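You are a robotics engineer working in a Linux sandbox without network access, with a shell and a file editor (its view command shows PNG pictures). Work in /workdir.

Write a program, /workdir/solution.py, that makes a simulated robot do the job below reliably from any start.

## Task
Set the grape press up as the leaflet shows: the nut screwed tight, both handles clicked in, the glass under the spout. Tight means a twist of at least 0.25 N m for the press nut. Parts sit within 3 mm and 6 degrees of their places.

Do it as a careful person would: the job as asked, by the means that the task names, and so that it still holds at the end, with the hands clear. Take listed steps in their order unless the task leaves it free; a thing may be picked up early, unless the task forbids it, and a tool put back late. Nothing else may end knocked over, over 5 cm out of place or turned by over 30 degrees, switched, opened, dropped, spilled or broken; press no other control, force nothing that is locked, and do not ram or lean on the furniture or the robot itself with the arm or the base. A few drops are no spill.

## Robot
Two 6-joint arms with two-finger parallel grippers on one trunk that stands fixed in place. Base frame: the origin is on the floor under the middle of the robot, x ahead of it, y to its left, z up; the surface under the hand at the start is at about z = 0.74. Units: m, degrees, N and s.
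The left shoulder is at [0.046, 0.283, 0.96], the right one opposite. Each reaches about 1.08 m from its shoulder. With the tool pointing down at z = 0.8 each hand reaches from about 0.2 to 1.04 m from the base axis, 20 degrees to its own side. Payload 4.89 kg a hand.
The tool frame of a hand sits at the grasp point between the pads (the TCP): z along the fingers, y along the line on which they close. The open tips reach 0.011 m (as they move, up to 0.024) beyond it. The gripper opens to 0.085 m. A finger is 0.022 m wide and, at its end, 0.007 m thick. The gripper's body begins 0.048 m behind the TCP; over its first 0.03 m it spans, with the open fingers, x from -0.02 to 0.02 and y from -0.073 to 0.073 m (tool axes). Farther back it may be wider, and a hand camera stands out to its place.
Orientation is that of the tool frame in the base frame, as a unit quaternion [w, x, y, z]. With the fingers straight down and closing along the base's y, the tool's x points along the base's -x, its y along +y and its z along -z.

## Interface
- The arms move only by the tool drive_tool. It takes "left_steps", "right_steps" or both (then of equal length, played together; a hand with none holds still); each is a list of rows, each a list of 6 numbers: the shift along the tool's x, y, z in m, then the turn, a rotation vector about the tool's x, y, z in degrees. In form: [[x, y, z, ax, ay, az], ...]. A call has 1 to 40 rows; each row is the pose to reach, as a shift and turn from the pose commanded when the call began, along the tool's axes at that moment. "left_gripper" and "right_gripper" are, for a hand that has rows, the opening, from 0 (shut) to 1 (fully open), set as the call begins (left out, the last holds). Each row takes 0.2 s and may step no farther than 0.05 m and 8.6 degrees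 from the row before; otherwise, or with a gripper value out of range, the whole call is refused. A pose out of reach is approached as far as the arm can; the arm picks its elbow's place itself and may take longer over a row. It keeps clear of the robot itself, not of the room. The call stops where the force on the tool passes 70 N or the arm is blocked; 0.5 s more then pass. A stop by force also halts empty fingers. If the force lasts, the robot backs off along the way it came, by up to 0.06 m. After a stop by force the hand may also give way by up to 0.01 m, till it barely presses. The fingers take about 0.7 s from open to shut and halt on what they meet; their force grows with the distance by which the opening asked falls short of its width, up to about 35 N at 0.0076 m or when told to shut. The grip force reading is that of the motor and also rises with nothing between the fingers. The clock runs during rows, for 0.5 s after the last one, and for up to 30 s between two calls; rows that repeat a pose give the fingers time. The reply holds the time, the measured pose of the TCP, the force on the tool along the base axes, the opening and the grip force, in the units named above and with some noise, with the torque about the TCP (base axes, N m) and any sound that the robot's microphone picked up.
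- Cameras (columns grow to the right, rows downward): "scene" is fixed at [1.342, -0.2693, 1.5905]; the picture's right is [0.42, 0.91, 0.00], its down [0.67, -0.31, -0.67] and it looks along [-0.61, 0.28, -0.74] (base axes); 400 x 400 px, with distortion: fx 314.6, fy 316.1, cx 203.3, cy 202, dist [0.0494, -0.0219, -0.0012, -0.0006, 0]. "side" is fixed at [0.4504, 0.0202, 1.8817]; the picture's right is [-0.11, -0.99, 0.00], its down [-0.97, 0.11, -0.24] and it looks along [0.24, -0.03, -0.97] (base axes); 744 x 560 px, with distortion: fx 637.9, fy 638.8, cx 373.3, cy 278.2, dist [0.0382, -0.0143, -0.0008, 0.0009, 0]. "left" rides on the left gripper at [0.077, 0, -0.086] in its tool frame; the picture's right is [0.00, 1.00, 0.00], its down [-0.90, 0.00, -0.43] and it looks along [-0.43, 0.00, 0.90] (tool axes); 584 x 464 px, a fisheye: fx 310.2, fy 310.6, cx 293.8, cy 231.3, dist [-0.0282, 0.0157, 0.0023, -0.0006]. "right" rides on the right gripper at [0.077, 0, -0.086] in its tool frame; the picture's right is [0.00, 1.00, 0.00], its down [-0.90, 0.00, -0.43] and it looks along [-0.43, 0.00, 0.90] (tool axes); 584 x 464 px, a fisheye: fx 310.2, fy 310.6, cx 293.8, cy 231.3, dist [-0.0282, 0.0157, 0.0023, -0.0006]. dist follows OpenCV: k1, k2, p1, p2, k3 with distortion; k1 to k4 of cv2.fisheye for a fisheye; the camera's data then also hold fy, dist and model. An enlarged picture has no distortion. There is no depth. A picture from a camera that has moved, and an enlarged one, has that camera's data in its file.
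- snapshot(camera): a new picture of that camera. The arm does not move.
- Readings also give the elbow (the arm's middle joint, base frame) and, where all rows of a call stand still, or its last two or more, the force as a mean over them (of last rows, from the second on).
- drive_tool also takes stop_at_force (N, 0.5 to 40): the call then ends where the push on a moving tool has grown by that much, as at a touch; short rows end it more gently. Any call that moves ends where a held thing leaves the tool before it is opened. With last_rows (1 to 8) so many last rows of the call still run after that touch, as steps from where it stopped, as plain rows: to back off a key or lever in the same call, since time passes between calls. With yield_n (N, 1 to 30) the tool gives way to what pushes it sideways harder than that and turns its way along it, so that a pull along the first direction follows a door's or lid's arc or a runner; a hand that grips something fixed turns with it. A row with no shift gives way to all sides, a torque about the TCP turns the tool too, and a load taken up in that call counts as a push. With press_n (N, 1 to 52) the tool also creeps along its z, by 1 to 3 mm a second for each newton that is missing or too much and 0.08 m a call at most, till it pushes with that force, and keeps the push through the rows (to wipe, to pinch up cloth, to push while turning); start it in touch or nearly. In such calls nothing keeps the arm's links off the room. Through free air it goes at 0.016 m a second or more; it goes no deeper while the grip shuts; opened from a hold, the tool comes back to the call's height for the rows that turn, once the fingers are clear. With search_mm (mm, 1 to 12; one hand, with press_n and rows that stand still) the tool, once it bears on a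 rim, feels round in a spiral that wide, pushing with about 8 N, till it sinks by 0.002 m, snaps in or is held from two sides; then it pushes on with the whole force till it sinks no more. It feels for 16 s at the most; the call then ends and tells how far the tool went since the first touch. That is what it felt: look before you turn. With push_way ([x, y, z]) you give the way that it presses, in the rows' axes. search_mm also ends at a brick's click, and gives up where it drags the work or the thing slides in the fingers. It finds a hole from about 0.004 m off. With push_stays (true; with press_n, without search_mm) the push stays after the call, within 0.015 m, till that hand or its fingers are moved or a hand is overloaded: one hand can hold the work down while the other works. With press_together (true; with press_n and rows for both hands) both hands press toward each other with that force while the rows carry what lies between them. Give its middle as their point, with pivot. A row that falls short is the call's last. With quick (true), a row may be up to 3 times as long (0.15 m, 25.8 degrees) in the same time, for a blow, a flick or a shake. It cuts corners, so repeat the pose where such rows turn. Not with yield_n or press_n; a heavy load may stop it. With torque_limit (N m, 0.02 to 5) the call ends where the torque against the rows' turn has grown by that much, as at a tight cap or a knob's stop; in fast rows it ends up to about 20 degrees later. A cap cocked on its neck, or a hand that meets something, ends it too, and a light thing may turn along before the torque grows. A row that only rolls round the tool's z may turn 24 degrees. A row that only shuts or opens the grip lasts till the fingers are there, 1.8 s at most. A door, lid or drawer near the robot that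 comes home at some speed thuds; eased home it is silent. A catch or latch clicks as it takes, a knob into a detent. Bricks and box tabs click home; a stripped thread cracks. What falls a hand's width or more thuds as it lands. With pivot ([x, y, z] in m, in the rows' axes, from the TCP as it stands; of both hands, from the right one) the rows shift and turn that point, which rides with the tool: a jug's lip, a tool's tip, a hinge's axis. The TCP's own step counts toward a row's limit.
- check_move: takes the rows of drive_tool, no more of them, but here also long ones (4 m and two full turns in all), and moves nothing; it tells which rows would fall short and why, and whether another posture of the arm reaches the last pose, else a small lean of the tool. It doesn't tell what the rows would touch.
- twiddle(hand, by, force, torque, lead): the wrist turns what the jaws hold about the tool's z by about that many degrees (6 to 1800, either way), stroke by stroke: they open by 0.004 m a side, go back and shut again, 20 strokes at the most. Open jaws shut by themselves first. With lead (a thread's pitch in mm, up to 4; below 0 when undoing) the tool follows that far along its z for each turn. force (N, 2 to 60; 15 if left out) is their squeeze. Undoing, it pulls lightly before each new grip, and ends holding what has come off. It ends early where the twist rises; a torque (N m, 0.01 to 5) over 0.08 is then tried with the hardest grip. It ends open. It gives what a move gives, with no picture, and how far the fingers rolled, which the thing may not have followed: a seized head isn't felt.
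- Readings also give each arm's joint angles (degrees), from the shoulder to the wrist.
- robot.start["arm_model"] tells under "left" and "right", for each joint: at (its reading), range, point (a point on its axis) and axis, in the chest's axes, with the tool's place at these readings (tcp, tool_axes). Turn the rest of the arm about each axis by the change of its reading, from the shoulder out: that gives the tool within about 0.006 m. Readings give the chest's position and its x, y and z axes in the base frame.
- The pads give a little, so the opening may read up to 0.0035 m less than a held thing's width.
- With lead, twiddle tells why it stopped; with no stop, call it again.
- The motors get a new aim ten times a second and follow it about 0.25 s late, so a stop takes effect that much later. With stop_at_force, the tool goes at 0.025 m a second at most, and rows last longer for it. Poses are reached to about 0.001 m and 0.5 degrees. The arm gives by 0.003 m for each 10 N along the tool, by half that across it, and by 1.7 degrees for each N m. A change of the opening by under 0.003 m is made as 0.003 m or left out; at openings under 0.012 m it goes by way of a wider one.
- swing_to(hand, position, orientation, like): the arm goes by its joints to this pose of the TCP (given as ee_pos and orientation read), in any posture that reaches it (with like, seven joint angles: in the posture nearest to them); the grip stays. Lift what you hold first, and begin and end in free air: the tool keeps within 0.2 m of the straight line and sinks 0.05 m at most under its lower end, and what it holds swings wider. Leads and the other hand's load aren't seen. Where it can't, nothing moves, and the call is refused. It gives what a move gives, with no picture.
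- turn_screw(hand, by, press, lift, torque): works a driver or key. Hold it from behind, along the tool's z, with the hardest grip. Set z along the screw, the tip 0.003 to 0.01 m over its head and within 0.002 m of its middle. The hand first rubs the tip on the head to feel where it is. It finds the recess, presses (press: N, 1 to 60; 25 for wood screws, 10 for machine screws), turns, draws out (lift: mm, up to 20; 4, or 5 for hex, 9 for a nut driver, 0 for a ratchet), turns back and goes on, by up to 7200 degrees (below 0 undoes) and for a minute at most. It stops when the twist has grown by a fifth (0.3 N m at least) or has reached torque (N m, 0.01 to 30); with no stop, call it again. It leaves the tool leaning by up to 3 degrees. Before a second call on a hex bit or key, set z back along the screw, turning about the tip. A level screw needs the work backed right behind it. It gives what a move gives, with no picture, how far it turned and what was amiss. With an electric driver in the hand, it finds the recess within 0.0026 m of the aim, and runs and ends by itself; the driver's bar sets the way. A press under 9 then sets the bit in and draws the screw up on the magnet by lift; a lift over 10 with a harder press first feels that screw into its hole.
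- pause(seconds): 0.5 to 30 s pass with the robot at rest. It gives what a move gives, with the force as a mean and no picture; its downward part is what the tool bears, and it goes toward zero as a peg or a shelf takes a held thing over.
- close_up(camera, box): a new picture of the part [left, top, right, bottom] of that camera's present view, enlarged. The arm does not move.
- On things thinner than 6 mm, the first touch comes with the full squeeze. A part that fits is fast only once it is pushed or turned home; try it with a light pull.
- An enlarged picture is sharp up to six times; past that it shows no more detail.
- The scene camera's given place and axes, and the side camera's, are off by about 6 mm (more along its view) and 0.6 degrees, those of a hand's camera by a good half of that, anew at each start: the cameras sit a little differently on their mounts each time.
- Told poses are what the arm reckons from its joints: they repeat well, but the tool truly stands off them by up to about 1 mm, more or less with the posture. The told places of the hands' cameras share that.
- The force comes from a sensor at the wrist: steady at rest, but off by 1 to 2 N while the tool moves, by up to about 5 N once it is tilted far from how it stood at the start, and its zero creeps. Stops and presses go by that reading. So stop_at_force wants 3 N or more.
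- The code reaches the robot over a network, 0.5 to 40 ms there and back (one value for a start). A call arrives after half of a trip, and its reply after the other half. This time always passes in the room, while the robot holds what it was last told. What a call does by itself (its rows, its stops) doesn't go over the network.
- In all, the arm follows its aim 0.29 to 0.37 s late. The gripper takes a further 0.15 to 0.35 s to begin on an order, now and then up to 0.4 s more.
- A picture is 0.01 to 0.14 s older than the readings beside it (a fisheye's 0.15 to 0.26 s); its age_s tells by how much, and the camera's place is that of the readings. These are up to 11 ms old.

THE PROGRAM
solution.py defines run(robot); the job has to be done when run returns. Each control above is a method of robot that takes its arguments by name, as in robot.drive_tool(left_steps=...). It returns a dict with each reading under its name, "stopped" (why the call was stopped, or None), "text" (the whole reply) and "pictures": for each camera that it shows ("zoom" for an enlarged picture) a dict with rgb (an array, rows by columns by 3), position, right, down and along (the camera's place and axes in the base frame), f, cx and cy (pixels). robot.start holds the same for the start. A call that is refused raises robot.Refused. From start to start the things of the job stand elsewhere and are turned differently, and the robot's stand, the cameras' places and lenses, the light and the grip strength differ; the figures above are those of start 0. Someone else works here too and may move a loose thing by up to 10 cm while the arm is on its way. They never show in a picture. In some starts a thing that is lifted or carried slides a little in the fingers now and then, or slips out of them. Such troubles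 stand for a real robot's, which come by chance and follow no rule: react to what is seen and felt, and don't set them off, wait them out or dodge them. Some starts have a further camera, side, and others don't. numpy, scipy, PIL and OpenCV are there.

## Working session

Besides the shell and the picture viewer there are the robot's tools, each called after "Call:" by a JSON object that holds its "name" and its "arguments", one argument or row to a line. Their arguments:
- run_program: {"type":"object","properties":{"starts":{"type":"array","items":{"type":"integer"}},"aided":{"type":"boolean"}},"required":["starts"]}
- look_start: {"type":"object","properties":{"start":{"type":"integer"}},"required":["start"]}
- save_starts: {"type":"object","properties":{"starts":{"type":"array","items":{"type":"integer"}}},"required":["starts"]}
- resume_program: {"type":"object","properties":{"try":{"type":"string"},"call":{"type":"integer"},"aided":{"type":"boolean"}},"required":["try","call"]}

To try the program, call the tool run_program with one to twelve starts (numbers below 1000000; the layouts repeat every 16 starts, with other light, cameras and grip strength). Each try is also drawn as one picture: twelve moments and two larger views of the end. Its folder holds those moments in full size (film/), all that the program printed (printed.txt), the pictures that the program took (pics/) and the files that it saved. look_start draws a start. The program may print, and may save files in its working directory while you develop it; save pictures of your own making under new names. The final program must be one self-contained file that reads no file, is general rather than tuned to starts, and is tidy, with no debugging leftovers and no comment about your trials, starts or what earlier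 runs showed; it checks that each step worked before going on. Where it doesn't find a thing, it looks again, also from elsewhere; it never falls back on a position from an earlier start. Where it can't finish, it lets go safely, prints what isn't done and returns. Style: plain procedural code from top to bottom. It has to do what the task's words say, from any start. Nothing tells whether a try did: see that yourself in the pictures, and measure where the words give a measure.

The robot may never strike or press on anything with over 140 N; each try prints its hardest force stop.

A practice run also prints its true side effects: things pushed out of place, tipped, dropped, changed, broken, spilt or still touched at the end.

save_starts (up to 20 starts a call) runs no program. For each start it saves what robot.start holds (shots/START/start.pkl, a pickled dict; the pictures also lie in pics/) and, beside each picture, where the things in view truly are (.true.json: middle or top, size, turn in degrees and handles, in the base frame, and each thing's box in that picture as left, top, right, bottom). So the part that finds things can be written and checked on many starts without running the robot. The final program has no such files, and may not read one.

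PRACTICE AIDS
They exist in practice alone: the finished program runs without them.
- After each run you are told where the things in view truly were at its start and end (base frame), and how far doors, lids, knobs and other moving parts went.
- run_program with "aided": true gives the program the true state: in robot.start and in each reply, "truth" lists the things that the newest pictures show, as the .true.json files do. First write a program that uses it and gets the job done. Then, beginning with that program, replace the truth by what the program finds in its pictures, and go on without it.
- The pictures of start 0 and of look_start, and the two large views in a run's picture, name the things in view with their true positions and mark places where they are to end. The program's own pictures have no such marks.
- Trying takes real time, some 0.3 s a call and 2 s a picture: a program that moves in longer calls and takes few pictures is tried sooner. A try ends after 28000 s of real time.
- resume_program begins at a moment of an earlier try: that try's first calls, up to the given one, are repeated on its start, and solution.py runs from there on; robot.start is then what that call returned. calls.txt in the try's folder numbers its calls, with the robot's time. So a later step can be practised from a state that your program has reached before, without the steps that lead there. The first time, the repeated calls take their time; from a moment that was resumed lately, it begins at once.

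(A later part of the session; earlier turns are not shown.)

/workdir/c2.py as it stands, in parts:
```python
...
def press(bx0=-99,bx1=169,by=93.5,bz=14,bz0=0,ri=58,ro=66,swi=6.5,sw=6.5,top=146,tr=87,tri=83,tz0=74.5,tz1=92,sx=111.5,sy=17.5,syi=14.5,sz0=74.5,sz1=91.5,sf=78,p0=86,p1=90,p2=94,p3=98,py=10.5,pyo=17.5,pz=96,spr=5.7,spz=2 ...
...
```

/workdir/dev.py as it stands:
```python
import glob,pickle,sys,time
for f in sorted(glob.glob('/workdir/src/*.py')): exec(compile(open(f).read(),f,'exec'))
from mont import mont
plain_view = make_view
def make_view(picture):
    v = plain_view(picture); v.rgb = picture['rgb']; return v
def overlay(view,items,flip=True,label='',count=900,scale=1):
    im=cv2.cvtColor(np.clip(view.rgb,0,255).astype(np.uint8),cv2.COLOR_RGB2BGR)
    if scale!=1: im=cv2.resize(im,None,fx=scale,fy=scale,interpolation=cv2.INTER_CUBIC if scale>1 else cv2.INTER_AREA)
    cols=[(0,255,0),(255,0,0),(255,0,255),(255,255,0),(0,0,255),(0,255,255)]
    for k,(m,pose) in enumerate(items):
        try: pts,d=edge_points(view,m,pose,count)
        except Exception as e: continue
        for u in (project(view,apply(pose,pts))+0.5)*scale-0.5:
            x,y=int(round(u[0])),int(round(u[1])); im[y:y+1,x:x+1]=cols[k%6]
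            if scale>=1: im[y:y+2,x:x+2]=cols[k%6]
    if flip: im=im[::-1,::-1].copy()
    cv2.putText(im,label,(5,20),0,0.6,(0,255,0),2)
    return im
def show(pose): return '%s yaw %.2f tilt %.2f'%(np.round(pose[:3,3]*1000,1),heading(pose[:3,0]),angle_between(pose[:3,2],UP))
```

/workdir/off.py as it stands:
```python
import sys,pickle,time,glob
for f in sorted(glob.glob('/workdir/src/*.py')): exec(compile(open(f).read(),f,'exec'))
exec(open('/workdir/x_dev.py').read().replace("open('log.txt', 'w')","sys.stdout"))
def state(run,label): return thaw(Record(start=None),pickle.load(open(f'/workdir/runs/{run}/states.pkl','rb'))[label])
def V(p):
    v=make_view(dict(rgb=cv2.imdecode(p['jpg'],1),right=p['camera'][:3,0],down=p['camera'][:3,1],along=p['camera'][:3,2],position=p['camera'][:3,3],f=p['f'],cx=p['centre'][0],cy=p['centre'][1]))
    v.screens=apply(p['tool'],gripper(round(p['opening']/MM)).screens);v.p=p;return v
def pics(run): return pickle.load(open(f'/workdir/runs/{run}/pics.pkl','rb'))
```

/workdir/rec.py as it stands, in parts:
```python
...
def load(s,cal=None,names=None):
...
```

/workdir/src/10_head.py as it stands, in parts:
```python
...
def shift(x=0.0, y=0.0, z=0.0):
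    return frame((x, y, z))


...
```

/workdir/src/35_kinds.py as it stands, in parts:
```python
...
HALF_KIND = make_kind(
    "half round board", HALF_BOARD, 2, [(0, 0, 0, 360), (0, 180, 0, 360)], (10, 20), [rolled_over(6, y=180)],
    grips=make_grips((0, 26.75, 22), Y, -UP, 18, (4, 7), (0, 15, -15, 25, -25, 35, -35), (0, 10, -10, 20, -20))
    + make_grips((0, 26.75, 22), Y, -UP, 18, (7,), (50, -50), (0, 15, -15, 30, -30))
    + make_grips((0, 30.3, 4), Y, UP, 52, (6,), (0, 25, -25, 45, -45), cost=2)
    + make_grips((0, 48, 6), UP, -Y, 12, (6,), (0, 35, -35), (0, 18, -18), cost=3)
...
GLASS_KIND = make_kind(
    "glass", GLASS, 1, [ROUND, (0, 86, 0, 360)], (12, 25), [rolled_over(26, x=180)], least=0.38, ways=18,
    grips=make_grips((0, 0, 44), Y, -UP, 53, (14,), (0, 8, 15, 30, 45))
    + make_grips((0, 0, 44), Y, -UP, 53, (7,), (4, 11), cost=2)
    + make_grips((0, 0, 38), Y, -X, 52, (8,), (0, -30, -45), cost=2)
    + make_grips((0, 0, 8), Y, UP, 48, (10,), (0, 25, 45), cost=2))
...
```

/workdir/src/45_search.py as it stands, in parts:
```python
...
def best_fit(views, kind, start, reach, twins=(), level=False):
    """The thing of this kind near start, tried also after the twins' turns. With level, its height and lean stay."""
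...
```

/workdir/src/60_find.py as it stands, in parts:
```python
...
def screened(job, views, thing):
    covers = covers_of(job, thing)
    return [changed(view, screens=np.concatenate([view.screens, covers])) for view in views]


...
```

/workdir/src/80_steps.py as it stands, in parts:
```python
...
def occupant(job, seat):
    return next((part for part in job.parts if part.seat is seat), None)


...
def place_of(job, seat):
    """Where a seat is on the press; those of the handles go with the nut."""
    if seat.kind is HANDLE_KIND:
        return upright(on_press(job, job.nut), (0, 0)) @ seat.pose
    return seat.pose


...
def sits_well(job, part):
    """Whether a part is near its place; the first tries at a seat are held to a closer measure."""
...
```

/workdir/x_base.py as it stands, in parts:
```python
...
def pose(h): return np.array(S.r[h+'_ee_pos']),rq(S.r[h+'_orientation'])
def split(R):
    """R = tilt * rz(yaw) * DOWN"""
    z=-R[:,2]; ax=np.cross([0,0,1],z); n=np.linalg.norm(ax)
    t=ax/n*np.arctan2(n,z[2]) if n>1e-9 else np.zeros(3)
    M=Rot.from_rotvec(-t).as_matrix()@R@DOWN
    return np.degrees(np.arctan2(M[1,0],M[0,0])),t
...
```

```bash
cd /workdir && cat refits.py; cat pv.py; ls runs/034_start182 | head
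```

```text
from pv import *
import re,os
def cases(runs):
    for run in runs:
        P=pics(run);idx=[];fresh=False
        for l in open(f'runs/{run}/log.txt'):
            m=re.match(r'   \(pic (\d+)',l)
            if m:
                if not fresh: idx=[]
                idx.append(int(m.group(1)));fresh=True
            else:
                fresh=False
                m=re.match(r'refit (.*?) \[(.*?)\] yaw (\S+) tilt (\S+) (\S+)',l)
                if m and idx and idx[-1]+1<len(P):
                    name=m.group(1);at=np.array(m.group(2).split(),float)/1000
                    th=[(n,p) for n,p in P[idx[-1]+1]['things']]
                    mine=[p for n,p in th if n==name and np.linalg.norm(p[:3,3]-at)<0.002]
                    if not mine: continue
                    k=KINDS[name];pose=mine[0];c=apply(pose,k.model.middle)
                    cov=np.concatenate([np.zeros((0,3,3))]+[apply(p,KINDS[n].model.triangles) for n,p in th if p is not pose and n not in('parts board','glass') and np.linalg.norm(apply(p,KINDS[n].model.middle)-c)<0.12+k.model.radius+KINDS[n].model.radius])
                    T=P[idx[-1]]['truth'] or []
                    t=min(T,key=lambda t:np.linalg.norm(c-t['centre']),default=None)
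                    yield run,idx[-4:],k,pose,(lambda:[changed(v,screens=np.concatenate([v.screens,cov])) for v in (view(P[i]) for i in idx[-4:])]),t
def about(z,**a): return shift(z=z*MM)@spin(**a)@shift(z=-z*MM)
TW={'notched block':[spin(x=90*k) for k in(1,2,3)],'nut':[about(13,x=180)],'thrust plate':[about(3,x=180)],'half round board':[about(6,y=180)],'glass':[about(26,x=180)],'handle':[spin(x=180)],'grate':[about(19,x=180)]}
if __name__=='__main__':
    seen=set()
    for run,idx,k,pose,views,t in cases(sys.argv[1:]):
        key=(run,k.name,tuple((pose[:3,3]*200).round()),round(pose[2,2]))
        if key in seen: continue
        seen.add(key);V=views();out=[]
        for tw in [np.eye(4)]+TW[k.name]:
            p=fit_pose(V,k.model,pose@tw,0.005,(5,5,5,10,10,10));out.append((support(V,k.model,p),evidence(V,k.model,p),angle_between(p[:3,2],UP)))
        out=np.array(out);ok=np.abs(out[:,2]-t['tilt'])<20
        rs=out[ok,0].max(initial=0)/out[~ok,0].max(initial=1e-9);re_=out[~ok,1].max(initial=0)/out[ok,1].max(initial=1e-9)
        if not ok.all(): print(run[4:],idx,k.name[:7],'z%.0f'%(pose[2,3]*1000),'true',t['tilt'],'wrong/right support %.2f evidence %.2f'%(1/rs,re_), out[:,1].round().tolist() if re_>0.8 else '')
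"""pv.py run pic... : pictures of a run with the program's belief (just after the picture) drawn in"""
from dev import *
np.set_printoptions(suppress=True,linewidth=200)
KINDS={k.name:k for k in (PRESS_KIND, LEAFLET_KIND, BOARD_KIND) + SEARCH_ORDER}
def pics(run): return pickle.load(open(f'/workdir/runs/{run}/pics.pkl','rb'))
def view(p):
    v=make_view(dict(rgb=cv2.imdecode(p['jpg'],1),right=p['camera'][:3,0],down=p['camera'][:3,1],along=p['camera'][:3,2],position=p['camera'][:3,3],f=p['f'],cx=p['centre'][0],cy=p['centre'][1]))
    v.tool=p['tool'];v.screens=apply(v.tool,gripper(round(p['opening']/MM)).screens);v.p=p
    return v
if __name__=='__main__':
    P=pics(sys.argv[1]);ims=[]
    args=[a for a in sys.argv[2:] if a[0]!='+'];raw='+raw' in sys.argv
    for i in map(int,args):
        v=view(P[i]);things=P[min(i+1,len(P)-1) if '+next' in sys.argv else i]['things']
        ims.append(overlay(v,[] if raw else [(FINE_PRESS if n=='press' else KINDS[n].model,pose) for n,pose in things if n not in('parts board',)],label=str(i),count=500))
    n=len(ims);mont(ims,'v/a.png',2 if n<=4 else 3 if n<=9 else 4,1 if n<=4 else 0.7 if n<=9 else 0.5)
calls.txt
film
film.png
log.txt
pics
pics.pkl
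printed.txt
solution.py
states.pkl
```

```bash
cd /workdir && sed -n 555,580p runs/034_start182/log.txt | cut -c1-160
```

```text
press [-0.5 -0.6 -0.1 -0.0 -0.1 0.1] [0.63 0.69 0.64]
   (pic 204 call 639 t=1418) 
   (pic 205 call 641 t=1422) 
press [-0.5 0.6 0.1 -0.0 0.0 -0.5] [0.62 0.69]
refit handle [768.1 162.5 979.9] yaw 61.0 tilt 0.2 0.65 [0.64 0.65]
SITS handle [-0.6 -0.3 -0.2] 0.2
refit handle [689.7 107.4 980.8] yaw 55.7 tilt 0.1 0.62 [0.42 0.7 ]
SITS handle [-0.   0.2  0. ] 0.3
   (pic 206 call 643 t=1424) 
   (pic 207 call 645 t=1427) 
press [0.8 -0.2 -0.2 -0.0 -0.0 0.4] [0.66 0.63]
refit grate [729.2  42.6 818.1] yaw -91.9 tilt 1.4 0.36 [0.34 0.4 ]
   (pic 208 call 647 t=1428) 
   (pic 209 call 649 t=1431) 
   (pic 210 call 651 t=1432) 
   (pic 211 call 653 t=1434) 
press [-0.0 -0.3 0.3 0.0 0.0 -0.0] [0.6  0.68 0.65 0.62]
refit grate [729.2  42.1 818.5] yaw -91.3 tilt 1.6 0.36 [0.32 0.38 0.39 0.4 ]
refit grate [729.2  42.1 818.5] yaw -91.3 tilt 1.6 0.36 [0.32 0.38 0.39 0.4 ]
The grate isn't in its place.
   (pic 212 call 655 t=1438) 
   (pic 213 call 657 t=1440) 
   (pic 214 call 659 t=1442) 
   (pic 215 call 661 t=1445) 
   (pic 216 call 663 t=1473) 
   (pic 217 call 665 t=1477) 
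```

```bash
cd /workdir && python pv.py 034_start182 206 207 209 210
```

```text
(no output)
```

View /workdir/v/a.png

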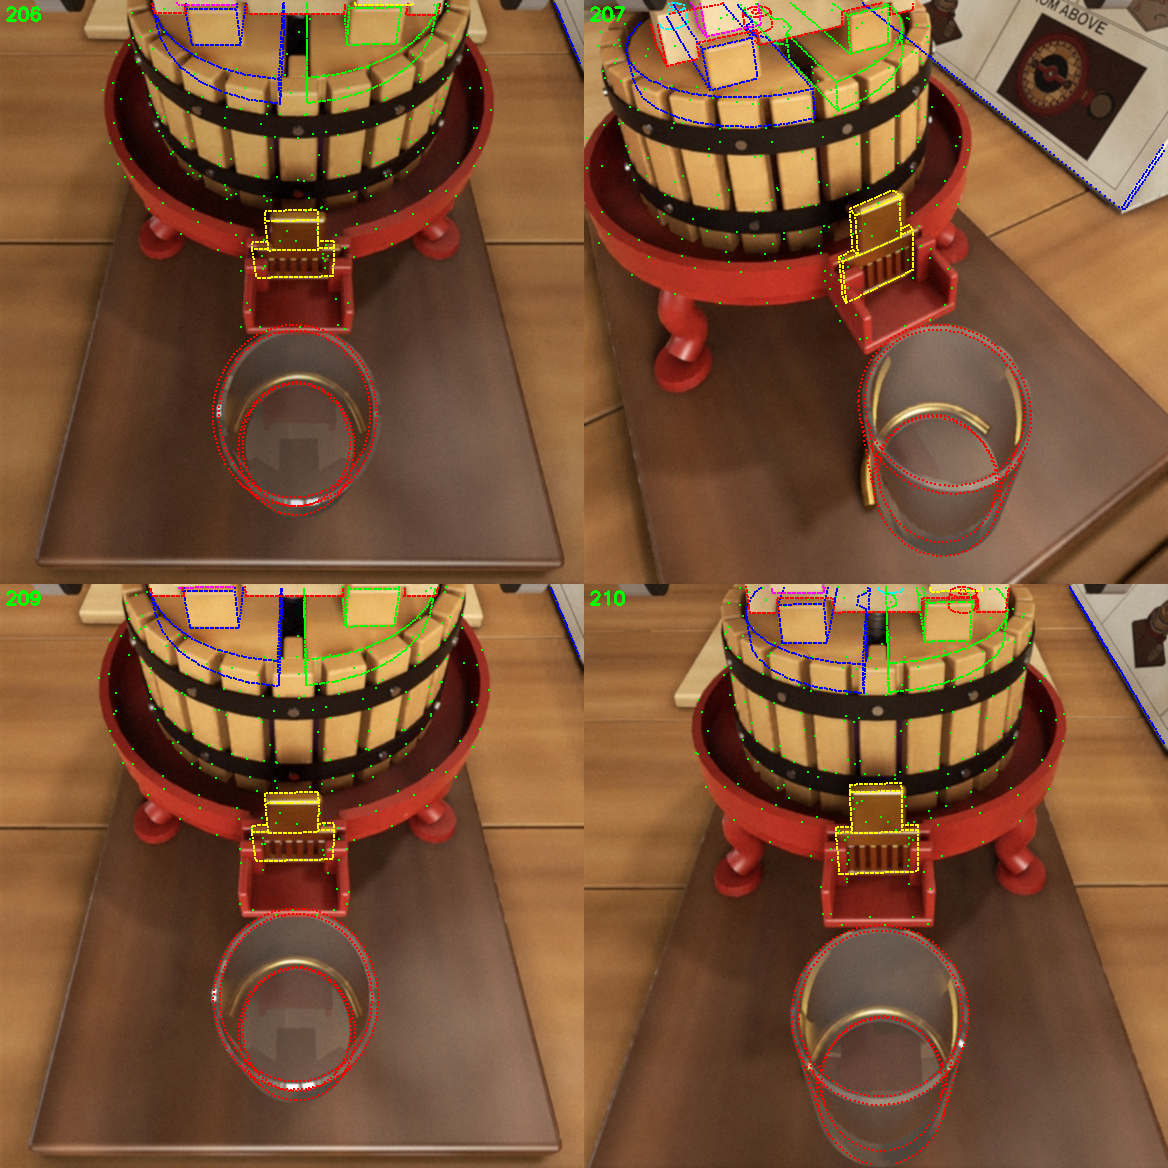

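```bash
cd /workdir && cat > es.py <<'E'
"""support of a part fitted into its still empty seat, against that of the part when it is there"""
from off import *
import re,io
real=print
def print(*a): pass
out={}
for run in sys.argv[1:]:
    P=pics(run);S=pickle.load(open(f'runs/{run}/states.pkl','rb'))
    calls=np.array([p['call'] for p in P])
    for label,st in S.items():
        if not label.startswith(('open','bearings')): continue
        job=state(run,label)
        seats=[s for s in job.seats if not occupant(job,s)]
        if not seats: continue
        k=np.flatnonzero(calls<=st['calls'])[-1]
        if label=='bearings':
            L=open(f'runs/{run}/log.txt').read().split('calibration right')[0]
            k=int(re.findall(r'\(pic (\d+)',L)[-1]); views=[V(P[i]) for i in (k-2,k-1,k)]
            for v in views: v.camera=v.camera@job.arms[1].correction
        else: views=[V(P[i]) for i in (k-1,k)]
        seat=seats[0]
        if seat.kind is GLASS_KIND or seat.kind is HALF_KIND and not occupant(job,job.seats[1]): continue
        part=next(p for p in job.parts if p.kind is seat.kind and not p.seat)
        part.pose=job.press.pose@place_of(job,seat)
        vs=screened(job,views,part)
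        best=max((best_fit(vs,part.kind,part.pose,0.005,tw) for tw in (part.kind.twins,[shift(x, y) for x, y in product((-0.012, 0, 0.012), repeat=2) if x or y])),key=lambda f:f.support)
        plain=best_fit(vs,part.kind,part.pose,0.005,part.kind.twins)
        for tag,f in (('plain',plain),('wide',best)):
            part.pose,part.seat=f.pose,seat
            out.setdefault((seat.kind.name,seat.layer,tag),[]).append((f.support/part.kind.least,sits_well(job,part)))
for k,v in sorted(out.items()):
    s=np.array([a for a,b in v]);w=[a for a,b in v if b]
    real(k,len(s),'median %.2f max %.2f'%(np.median(s),s.max()),np.sort(s)[-4:].round(2),'| also sits well:',np.round(sorted(w)[-3:],2))
E
(python es.py 034_start17{2,3,4,5,6,7} > o1.txt 2>&1 &) ; python es.py 034_start1{78,79,80,81,82,83} > o2.txt 2>&1; sleep 20; cat o1.txt o2.txt
```

```text
SITS grate [ 0.5  1.7 -4. ] -2.5
SITS grate [ 0.5  1.7 -4. ] -2.5
SITS half round board [  2.3  -2.5 -11.7] 177.6
SITS half round board [  2.3  -2.5 -11.7] 177.6
SITS notched block [ 4.3  2.4 -7. ] 176.6
SITS notched block [ 4.3  2.4 -7. ] 176.6
SITS notched block [-3.3  1.6 -6.2] 175.6
SITS notched block [15.2 10.2 -3.9] 5.5
SITS notched block [-2.6 -2.5 -6.7] 173.6
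SITS notched block [-2.6 -2.5 -6.7] 173.6
SITS notched block [-0.8  0.4 -8.2] 173.4
SITS notched block [-0.8  0.4 -8.2] 173.4
SITS thrust plate [ -2.   -0.4 -16.8] 177.7
SITS thrust plate [ -2.   -0.4 -16.8] 177.7
SITS nut [-5.9 -0.1  3.7] 5.7
SITS nut [-5.9 -0.1  3.7] 5.7
SITS handle [ 0.4 -2.8  0.5] 5.2
SITS handle [-1.8 -9.5 -2.7] 13.4
SITS handle [-2.5  0.3  0.1] 5.9
SITS handle [-15.4   9.    3.1] 5.1
SITS handle [ 1.7  2.2 -6.5] 1.1
SITS handle [ 3.9 10.1  6.4] 6.5
SITS handle [ 0.7 -0.5 -1.5] 2.6
SITS handle [ -9.1 -11.4   3.1] 9.9
SITS grate [ 0.   1.5 -3.4] -2.0
SITS grate [ 0.   1.5 -3.4] -2.0
SITS half round board [  0.4  -1.8 -10.7] 178.8
SITS half round board [  0.4  -1.8 -10.7] 178.8
SITS notched block [ 4.2 -2.3  1.2] 8.6
SITS notched block [11.9 12.4 -0. ] 12.0
SITS notched block [-3.8  2.1 -8. ] 174.3
SITS notched block [-3.8  2.1 -8. ] 174.3
SITS notched block [-0.5  2.  -5.5] 164.6
SITS notched block [-11.7   1.7   0.5] 3.7
SITS notched block [  0.1   0.9 -11.8] 173.4
SITS notched block [-8.5 16.8  0.6] 2.9
SITS thrust plate [  2.4   1.8 -21.2] 171.0
SITS thrust plate [  2.4   1.8 -21.2] 171.0
SITS nut [2.4 1.7 6.9] 175.1
SITS nut [2.4 1.7 6.9] 175.1
SITS handle [2.9 0.6 7.8] 170.0
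SITS handle [2.9 0.6 7.8] 170.0
SITS handle [-1.2 -3.3  0. ] 9.9
SITS handle [-1.2 -3.3  0. ] 9.9
SITS handle [-3.3  0.3  0. ] 11.8
SITS handle [-8.5 -3.9 -7.6] 12.7
SITS handle [-2.4 -0.1 -0. ] 8.3
SITS handle [-2.4 -0.1 -0. ] 8.3
SITS grate [ 1.7 -0.4  3.7] 1.2
SITS grate [13.   0.3  0.3] 13.6
SITS half round board [ -0.9  -1.3 -11.5] 179.4
SITS half round board [ -0.9  -1.3 -11.5] 179.4
SITS notched block [6.1 0.2 4. ] 4.8
SITS notched block [ 9.4 13.4  2.2] 5.4
SITS notched block [0.  1.7 4.8] 79.5
SITS notched block [-15.7  11.2   0.5] 21.9
SITS notched block [-2.1 -2.6  5.5] 91.3
SITS notched block [-2.1 -2.6  5.5] 91.3
SITS notched block [  0.2   1.4 -13. ] 175.1
SITS notched block [ 9.7 17.6 -4.1] 2.4
SITS thrust plate [ -0.5  -1.9 -17.1] 173.4
SITS thrust plate [ -0.5  -1.9 -17.1] 173.4
SITS nut [ 2.4 -1.7  5.5] 163.2
SITS nut [-12.5  12.9   1.4] 2.0
SITS handle [-2.6  1.  -3. ] 3.3
SITS handle [-2.6  1.  -3. ] 3.3
SITS handle [-2.2 -0.2  0. ] 9.4
SITS handle [-2.2 -0.2  0. ] 9.4
SITS handle [-3.1  1.   0. ] 5.9
SITS handle [-3.1  1.   0. ] 5.9
SITS handle [ 2.1 -2.6  6.5] 169.4
SITS handle [ 2.1 -2.6  6.5] 169.4
SITS grate [ 0.7 -2.5  4.7] -0.8
SITS grate [ 0.7 -2.5  4.7] -0.8
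SITS half round board [  1.1  -2.1 -11.5] 177.6
SITS half round board [  1.1  -2.1 -11.5] 177.6
SITS notched block [ 5.5 -2.2  1.9] 10.0
SITS notched block [11.6 12.7 -0.6] 11.6
SITS notched block [-0.6  2.2 -4. ] 172.4
SITS notched block [-10.9   9.4  -2.7] 9.6
SITS notched block [-2.6 -0.5 -6.2] 175.4
SITS notched block [-2.6 -0.5 -6.2] 175.4
SITS notched block [  0.6   3.4 -12.7] 171.1
SITS notched block [  0.6   3.4 -12.7] 171.1
SITS thrust plate [  0.2   2.4 -20.1] 175.2
SITS thrust plate [-16.   -2.9  -4.1] 7.6
SITS nut [-1.   1.7  0. ] 168.6
SITS nut [-2.7 10.3  3.5] 17.0
SITS handle [-1.4 -0.3 -1. ] 2.8
SITS handle [ 7.9 -1.   4.8] 11.0
SITS handle [-2.5 -0.4 -0.2] 6.0
SITS handle [-5.  19.5  4.2] 2.6
SITS handle [-1.9  0.7  0. ] 5.1
SITS handle [-1.9  0.7  0. ] 5.1
SITS handle [-3.8 -1.6  2.4] 6.9
SITS handle [-3.8 -1.6  2.4] 6.9
SITS grate [ 3.6 -1.2 -5.7] 1.7
SITS grate [ 3.6 -1.2 -5.7] 1.7
SITS half round board [  1.6  -2.3 -12.8] 178.7
SITS half round board [-5.4  8.  -2.6] 2.5
SITS notched block [-1.5 -0.8 -2.8] 8.6
SITS notched block [10.3 13.5 -2. ] 9.8
SITS notched block [-2.6  1.5 -5.7] 174.6
SITS notched block [-2.6  1.5 -5.7] 174.6
SITS notched block [-1.7  0.7  2.3] 23.9
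SITS notched block [-1.7  0.7  2.3] 23.9
SITS notched block [  0.2   0.1 -11.3] 176.0
SITS notched block [-5.  17.4 -2. ] 1.9
SITS thrust plate [ -0.1  -2.  -17.9] 172.2
SITS thrust plate [ -0.1  -2.  -17.9] 172.2
SITS nut [0.8 1.8 5.4] 174.5
SITS nut [-10.7   0.8   4.2] 5.0
SITS handle [ 0.3 -2.4  0. ] 1.3
SITS handle [  0.1 -17.3   4.2] 7.3
SITS handle [ 0.3 -0.3 -7.9] 177.9
SITS handle [ 0.3 -0.3 -7.9] 177.9
SITS handle [2.7 3.4 5.7] 175.4
SITS handle [ 6.1  2.8 -6.4] 7.3
SITS handle [-1.   0.4 -0.9] 4.1
SITS handle [-9.6 -9.5  2.3] 11.1
SITS grate [1.9 2.8 1.6] 2.1
SITS grate [12.7 -1.   2.4] 15.9
SITS half round board [  1.   -3.3 -14.1] 179.4
SITS half round board [-5.3  8.7 -1.2] 3.1
SITS notched block [ 0.4 -2.4  1.7] 175.4
SITS notched block [10.6 13.2 -2.6] 12.5
SITS notched block [-2.5  2.8 -5.4] 176.0
SITS notched block [-2.5  2.8 -5.4] 176.0
SITS notched block [-1.6  1.3 -8.8] 167.6
SITS notched block [-1.6  1.3 -8.8] 167.6
SITS notched block [ 2.4  1.9 -6.2] 171.9
SITS notched block [1.  4.9 4.7] 12.3
SITS thrust plate [  3.5   1.8 -18.5] 175.8
SITS thrust plate [ 7.6 -2.7 -3.4] 2.1
SITS nut [1.  2.8 0. ] 171.5
SITS nut [ 0.  -9.1  0. ] 3.0
SITS handle [-0.1  0.5  2.4] 10.7
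SITS handle [-0.1  0.5  2.4] 10.7
SITS handle [ 1.3 -0.9  0.9] 10.6
SITS handle [ 0.5 13.6  0. ] 17.9
SITS handle [1.4 1.7 0.2] 179.3
SITS handle [7.1 8.6 2. ] 6.9
SITS handle [2.  2.5 2. ] 177.3
SITS handle [7.9 8.4 1.5] 7.9
('grate', 0, 'plain') 6 median 0.58 max 0.68 [0.58 0.58 0.59 0.68] | also sits well: []
('grate', 0, 'wide') 6 median 0.63 max 0.85 [0.59 0.68 0.83 0.85] | also sits well: []
('half round board', 1, 'plain') 6 median 0.62 max 0.80 [0.6  0.65 0.77 0.8 ] | also sits well: []
('half round board', 1, 'wide') 6 median 0.65 max 0.80 [0.65 0.65 0.77 0.8 ] | also sits well: []
('handle', 6, 'plain') 24 median 0.47 max 0.74 [0.58 0.6  0.64 0.74] | also sits well: [0.36 0.43 0.64]
('handle', 6, 'wide') 24 median 0.57 max 0.82 [0.74 0.75 0.8  0.82] | also sits well: []
('notched block', 2, 'plain') 12 median 0.34 max 0.53 [0.36 0.38 0.38 0.53] | also sits well: []
('notched block', 2, 'wide') 12 median 0.41 max 0.79 [0.46 0.53 0.59 0.79] | also sits well: []
('notched block', 3, 'plain') 12 median 0.48 max 0.78 [0.52 0.66 0.7  0.78] | also sits well: []
('notched block', 3, 'wide') 12 median 0.50 max 0.78 [0.52 0.66 0.71 0.78] | also sits well: []
('nut', 5, 'plain') 6 median 0.20 max 0.27 [0.18 0.21 0.22 0.27] | also sits well: []
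('nut', 5, 'wide') 6 median 0.22 max 0.27 [0.21 0.22 0.23 0.27] | also sits well: []
('thrust plate', 4, 'plain') 6 median 0.49 max 0.57 [0.49 0.5  0.51 0.57] | also sits well: []
('thrust plate', 4, 'wide') 6 median 0.49 max 0.57 [0.49 0.5  0.51 0.57] | also sits well: []
SITS grate [-1.9 -2.9 -1.2] 6.1
SITS grate [-1.9 -2.9 -1.2] 6.1
SITS half round board [ 1.3 -1.1 -9.5] 177.4
SITS half round board [ 1.3 -1.1 -9.5] 177.4
SITS notched block [5.6 2.6 0.2] 162.1
SITS notched block [ 7.3 12.7 -1.4] 16.1
SITS notched block [-3.1  0.5 -7.1] 179.2
SITS notched block [12.8  9.3 -3.8] 5.5
SITS notched block [-2.2 -2.2 -7.7] 172.1
SITS notched block [11.4  9.8  1.8] 21.0
SITS notched block [  0.2   3.6 -12.5] 168.5
SITS notched block [  0.2   3.6 -12.5] 168.5
SITS thrust plate [ -0.6   2.8 -22.1] 174.4
SITS thrust plate [-7.6 -2.  -2.6] 3.6
SITS nut [-5.2 -1.7  5.3] 172.6
SITS nut [-10.   -1.8   5.5] 2.6
SITS handle [-1.5 -1.1 -6. ] 178.0
SITS handle [-1.5 -1.1 -6. ] 178.0
SITS handle [-0.6  2.   0.5] 11.8
SITS handle [ 2.7 19.8 -3.4] 13.0
SITS handle [-2.2 -1.5 -0.6] 8.1
SITS handle [-2.2 -1.5 -0.6] 8.1
SITS handle [-0.2 -0.2  0.8] 6.9
SITS handle [-14.8  -3.6   0. ] 14.7
SITS grate [ 0.6 -2.2 -2.2] -1.6
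SITS grate [ 0.6 -2.2 -2.2] -1.6
SITS half round board [  0.6  -1.3 -12.7] 176.7
SITS half round board [  0.6  -1.3 -12.7] 176.7
SITS notched block [ 6.7 -1.5  3.5] 7.2
SITS notched block [11.6 13.5  0.3] 12.5
SITS notched block [-1.9  3.7 -5.1] 174.3
SITS notched block [-1.9  3.7 -5.1] 174.3
SITS notched block [-0.1  4.5 -6.2] 168.2
SITS notched block [17.5 12.3  7.2] 1.8
SITS notched block [-0.3  1.3 -9.6] 175.6
SITS notched block [ 11.8 -14.2 -12.3] 13.7
SITS thrust plate [ -4.1   1.8 -18.4] 166.4
SITS thrust plate [ -4.1   1.8 -18.4] 166.4
SITS nut [-4.   1.7  2.1] 4.9
SITS nut [-8.8  2.   0. ] 13.3
SITS handle [-1.8 -0.9  2.1] 6.8
SITS handle [-12.6   0.8  -4.8] 3.7
SITS handle [-2.8 -2.4  4.4] 11.8
SITS handle [-7.  -7.6 -4.2] 7.8
SITS handle [0.4 1.9 6.9] 173.5
SITS handle [0.4 1.9 6.9] 173.5
SITS handle [-2.6  0.   2.5] 5.2
SITS handle [-8.  -8.8  1.4] 10.8
SITS grate [-0.1  0.7 -0.8] -2.3
SITS grate [-0.1  0.7 -0.8] -2.3
SITS half round board [  2.3  -1.5 -17.4] 173.6
SITS half round board [  2.3  -1.5 -17.4] 173.6
SITS notched block [ 3.4 -2.   4.7] 175.6
SITS notched block [14.2 -3.1 -1.6] 3.2
SITS notched block [-3.2 -1.4 -6.4] 173.7
SITS notched block [14.5 10.8 -4.8] 15.5
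SITS notched block [-2.1 -1.5  5.5] 3.1
SITS notched block [-2.1 -1.5  5.5] 3.1
SITS notched block [  0.3   3.8 -11.3] 175.7
SITS notched block [  0.3   3.8 -11.3] 175.7
SITS thrust plate [  3.4   4.1 -20.3] 165.5
SITS thrust plate [  3.4   4.1 -20.3] 165.5
SITS nut [-5.   0.2  0.1] 7.5
SITS nut [-5.   0.2  0.1] 7.5
SITS handle [-1.6 -1.4 -2.4] 2.2
SITS handle [-14.1  -1.5  -2.6] 17.9
SITS handle [-0.5  0.8  0. ] 8.2
SITS handle [-4.6 13.6  3.2] 5.4
SITS handle [1.9 0.1 6.3] 172.2
SITS handle [  0.4 -14.5   0. ] 8.9
SITS handle [ 0.3 -1.3  1.4] 0.9
SITS handle [-0.4 14.4 -1.3] 7.1
SITS grate [0.6 1.2 3.4] 0.7
SITS grate [0.6 1.2 3.4] 0.7
SITS half round board [ -2.1  -2.7 -14. ] 179.4
SITS half round board [ -2.1  -2.7 -14. ] 179.4
SITS notched block [-1.2 -2.9  3.2] 174.4
SITS notched block [11.6 12.4 -0.2] 11.2
SITS notched block [-2.5 -2.3  1.9] 17.1
SITS notched block [-2.5 -2.3  1.9] 17.1
SITS notched block [-1.3  0.1 -2.9] 92.6
SITS notched block [-12.3   0.5  -3.2] 10.4
SITS notched block [-0.3  0.8 -6.8] 169.4
SITS notched block [12.9 15.3 -4.1] 18.1
SITS thrust plate [ -2.7   3.8 -14.9] 174.7
SITS thrust plate [-7.1 -2.8 -2.6] 2.3
SITS nut [ 4.6 -1.6  0. ] 3.5
SITS nut [ 4.6 -1.6  0. ] 3.5
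SITS handle [-0.2 -1.  -0.1] 7.8
SITS handle [ -4.2 -13.8   4.8] 13.4
SITS handle [2.2 1.3 0. ] 3.8
SITS handle [  5.6 -12.5  -0.7] 0.6
SITS handle [4.2 0.2 0.7] 13.9
SITS handle [4.2 0.2 0.7] 13.9
SITS handle [ 2.1 -2.8  0. ] 8.6
SITS handle [-7.5 13.9  2.8] 13.6
SITS grate [-2.1  2.3  0.1] 9.3
SITS grate [ 7.2  0.1 -6. ] 8.3
SITS half round board [ -1.9  -3.1 -13.7] 179.9
SITS half round board [ -1.9  -3.1 -13.7] 179.9
SITS notched block [ 2.6 -2.2 -6.1] 176.6
SITS notched block [ 2.6 -2.2 -6.1] 176.6
SITS notched block [-1.9  3.4  1.5] 66.5
SITS notched block [-7.9 11.1 -6.9] 30.6
SITS notched block [ 2.8 -1.9  3.4] 8.6
SITS notched block [ -2.4  14.8 -11.1] 5.3
SITS notched block [ 0.6  0.  -8.3] 174.3
SITS notched block [ -0.6 -12.8   5.5] 7.5
SITS thrust plate [  1.1   4.4 -16.5] 169.1
SITS thrust plate [  1.1   4.4 -16.5] 169.1
SITS nut [-5.4  1.3  0.6] 7.9
SITS nut [-5.4  1.3  0.6] 7.9
SITS handle [ 1.8 -0.8  3.6] 7.1
SITS handle [-14.7   2.8  -1.4] 2.9
SITS handle [-1.3 -0.9  7.1] 176.0
SITS handle [-1.3 -0.9  7.1] 176.0
SITS handle [ 3.4 -0.9  0.2] 6.5
SITS handle [11.8  6.4  3.1] 3.6
SITS handle [-1.6 -0.7 -2. ] 3.4
SITS handle [-10.3  -5.   -0.4] 7.4
SITS grate [ 1.6 -0.2  3.6] 3.4
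SITS grate [ 1.6 -0.2  3.6] 3.4
SITS half round board [  1.   -2.8 -11.6] 178.7
SITS half round board [  1.   -2.8 -11.6] 178.7
SITS notched block [-0.8 -3.9  0.4] 175.6
SITS notched block [ 9.3 12.4 -3.2] 11.2
SITS notched block [ 0.1 -5.3 -1.1] 177.5
SITS notched block [-20.3   2.4  -3. ] 14.5
SITS notched block [-1.1  1.8  4.8] 23.2
SITS notched block [-13.6   7.2  -2.5] 25.5
SITS notched block [-4.3 -0.3  1.5] 175.5
SITS notched block [-17.4 -12.2  -4.9] 7.0
SITS thrust plate [  4.4   2.  -18.4] 175.8
SITS thrust plate [  4.4   2.  -18.4] 175.8
SITS nut [-1.7  1.1  1.6] 176.0
SITS nut [-1.7  1.1  1.6] 176.0
SITS handle [-2.7 -1.6  0.2] 12.5
SITS handle [-11.3  10.6   0. ] 6.4
SITS handle [ 1.4 -0.  -1. ] 169.5
SITS handle [ 1.4 -0.  -1. ] 169.5
SITS handle [ 1.7  2.2 -3.4] 7.2
SITS handle [ 8.5  5.2 -2.3] 12.5
SITS handle [-0.9  0.1 -2.2] 3.6
SITS handle [ -3.7 -11.5   0. ] 9.2
('grate', 0, 'plain') 6 median 0.54 max 0.64 [0.54 0.55 0.62 0.64] | also sits well: [0.51]
('grate', 0, 'wide') 6 median 0.55 max 0.64 [0.55 0.55 0.62 0.64] | also sits well: [0.51]
('half round board', 1, 'plain') 6 median 0.66 max 0.72 [0.63 0.68 0.7  0.72] | also sits well: []
('half round board', 1, 'wide') 6 median 0.66 max 0.72 [0.63 0.68 0.7  0.72] | also sits well: []
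('handle', 6, 'plain') 24 median 0.49 max 0.85 [0.67 0.68 0.73 0.85] | also sits well: [0.41]
('handle', 6, 'wide') 24 median 0.63 max 0.99 [0.85 0.88 0.92 0.99] | also sits well: []
('notched block', 2, 'plain') 12 median 0.34 max 0.45 [0.37 0.39 0.39 0.45] | also sits well: []
('notched block', 2, 'wide') 12 median 0.40 max 0.59 [0.47 0.52 0.54 0.59] | also sits well: []
('notched block', 3, 'plain') 12 median 0.49 max 0.80 [0.54 0.59 0.72 0.8 ] | also sits well: []
('notched block', 3, 'wide') 12 median 0.52 max 0.80 [0.59 0.65 0.72 0.8 ] | also sits well: []
('nut', 5, 'plain') 6 median 0.21 max 0.25 [0.2  0.21 0.23 0.25] | also sits well: []
('nut', 5, 'wide') 6 median 0.24 max 0.26 [0.23 0.24 0.25 0.26] | also sits well: []
('thrust plate', 4, 'plain') 6 median 0.43 max 0.48 [0.41 0.46 0.46 0.48] | also sits well: []
('thrust plate', 4, 'wide') 6 median 0.43 max 0.48 [0.41 0.46 0.46 0.48] | also sits well: []
```

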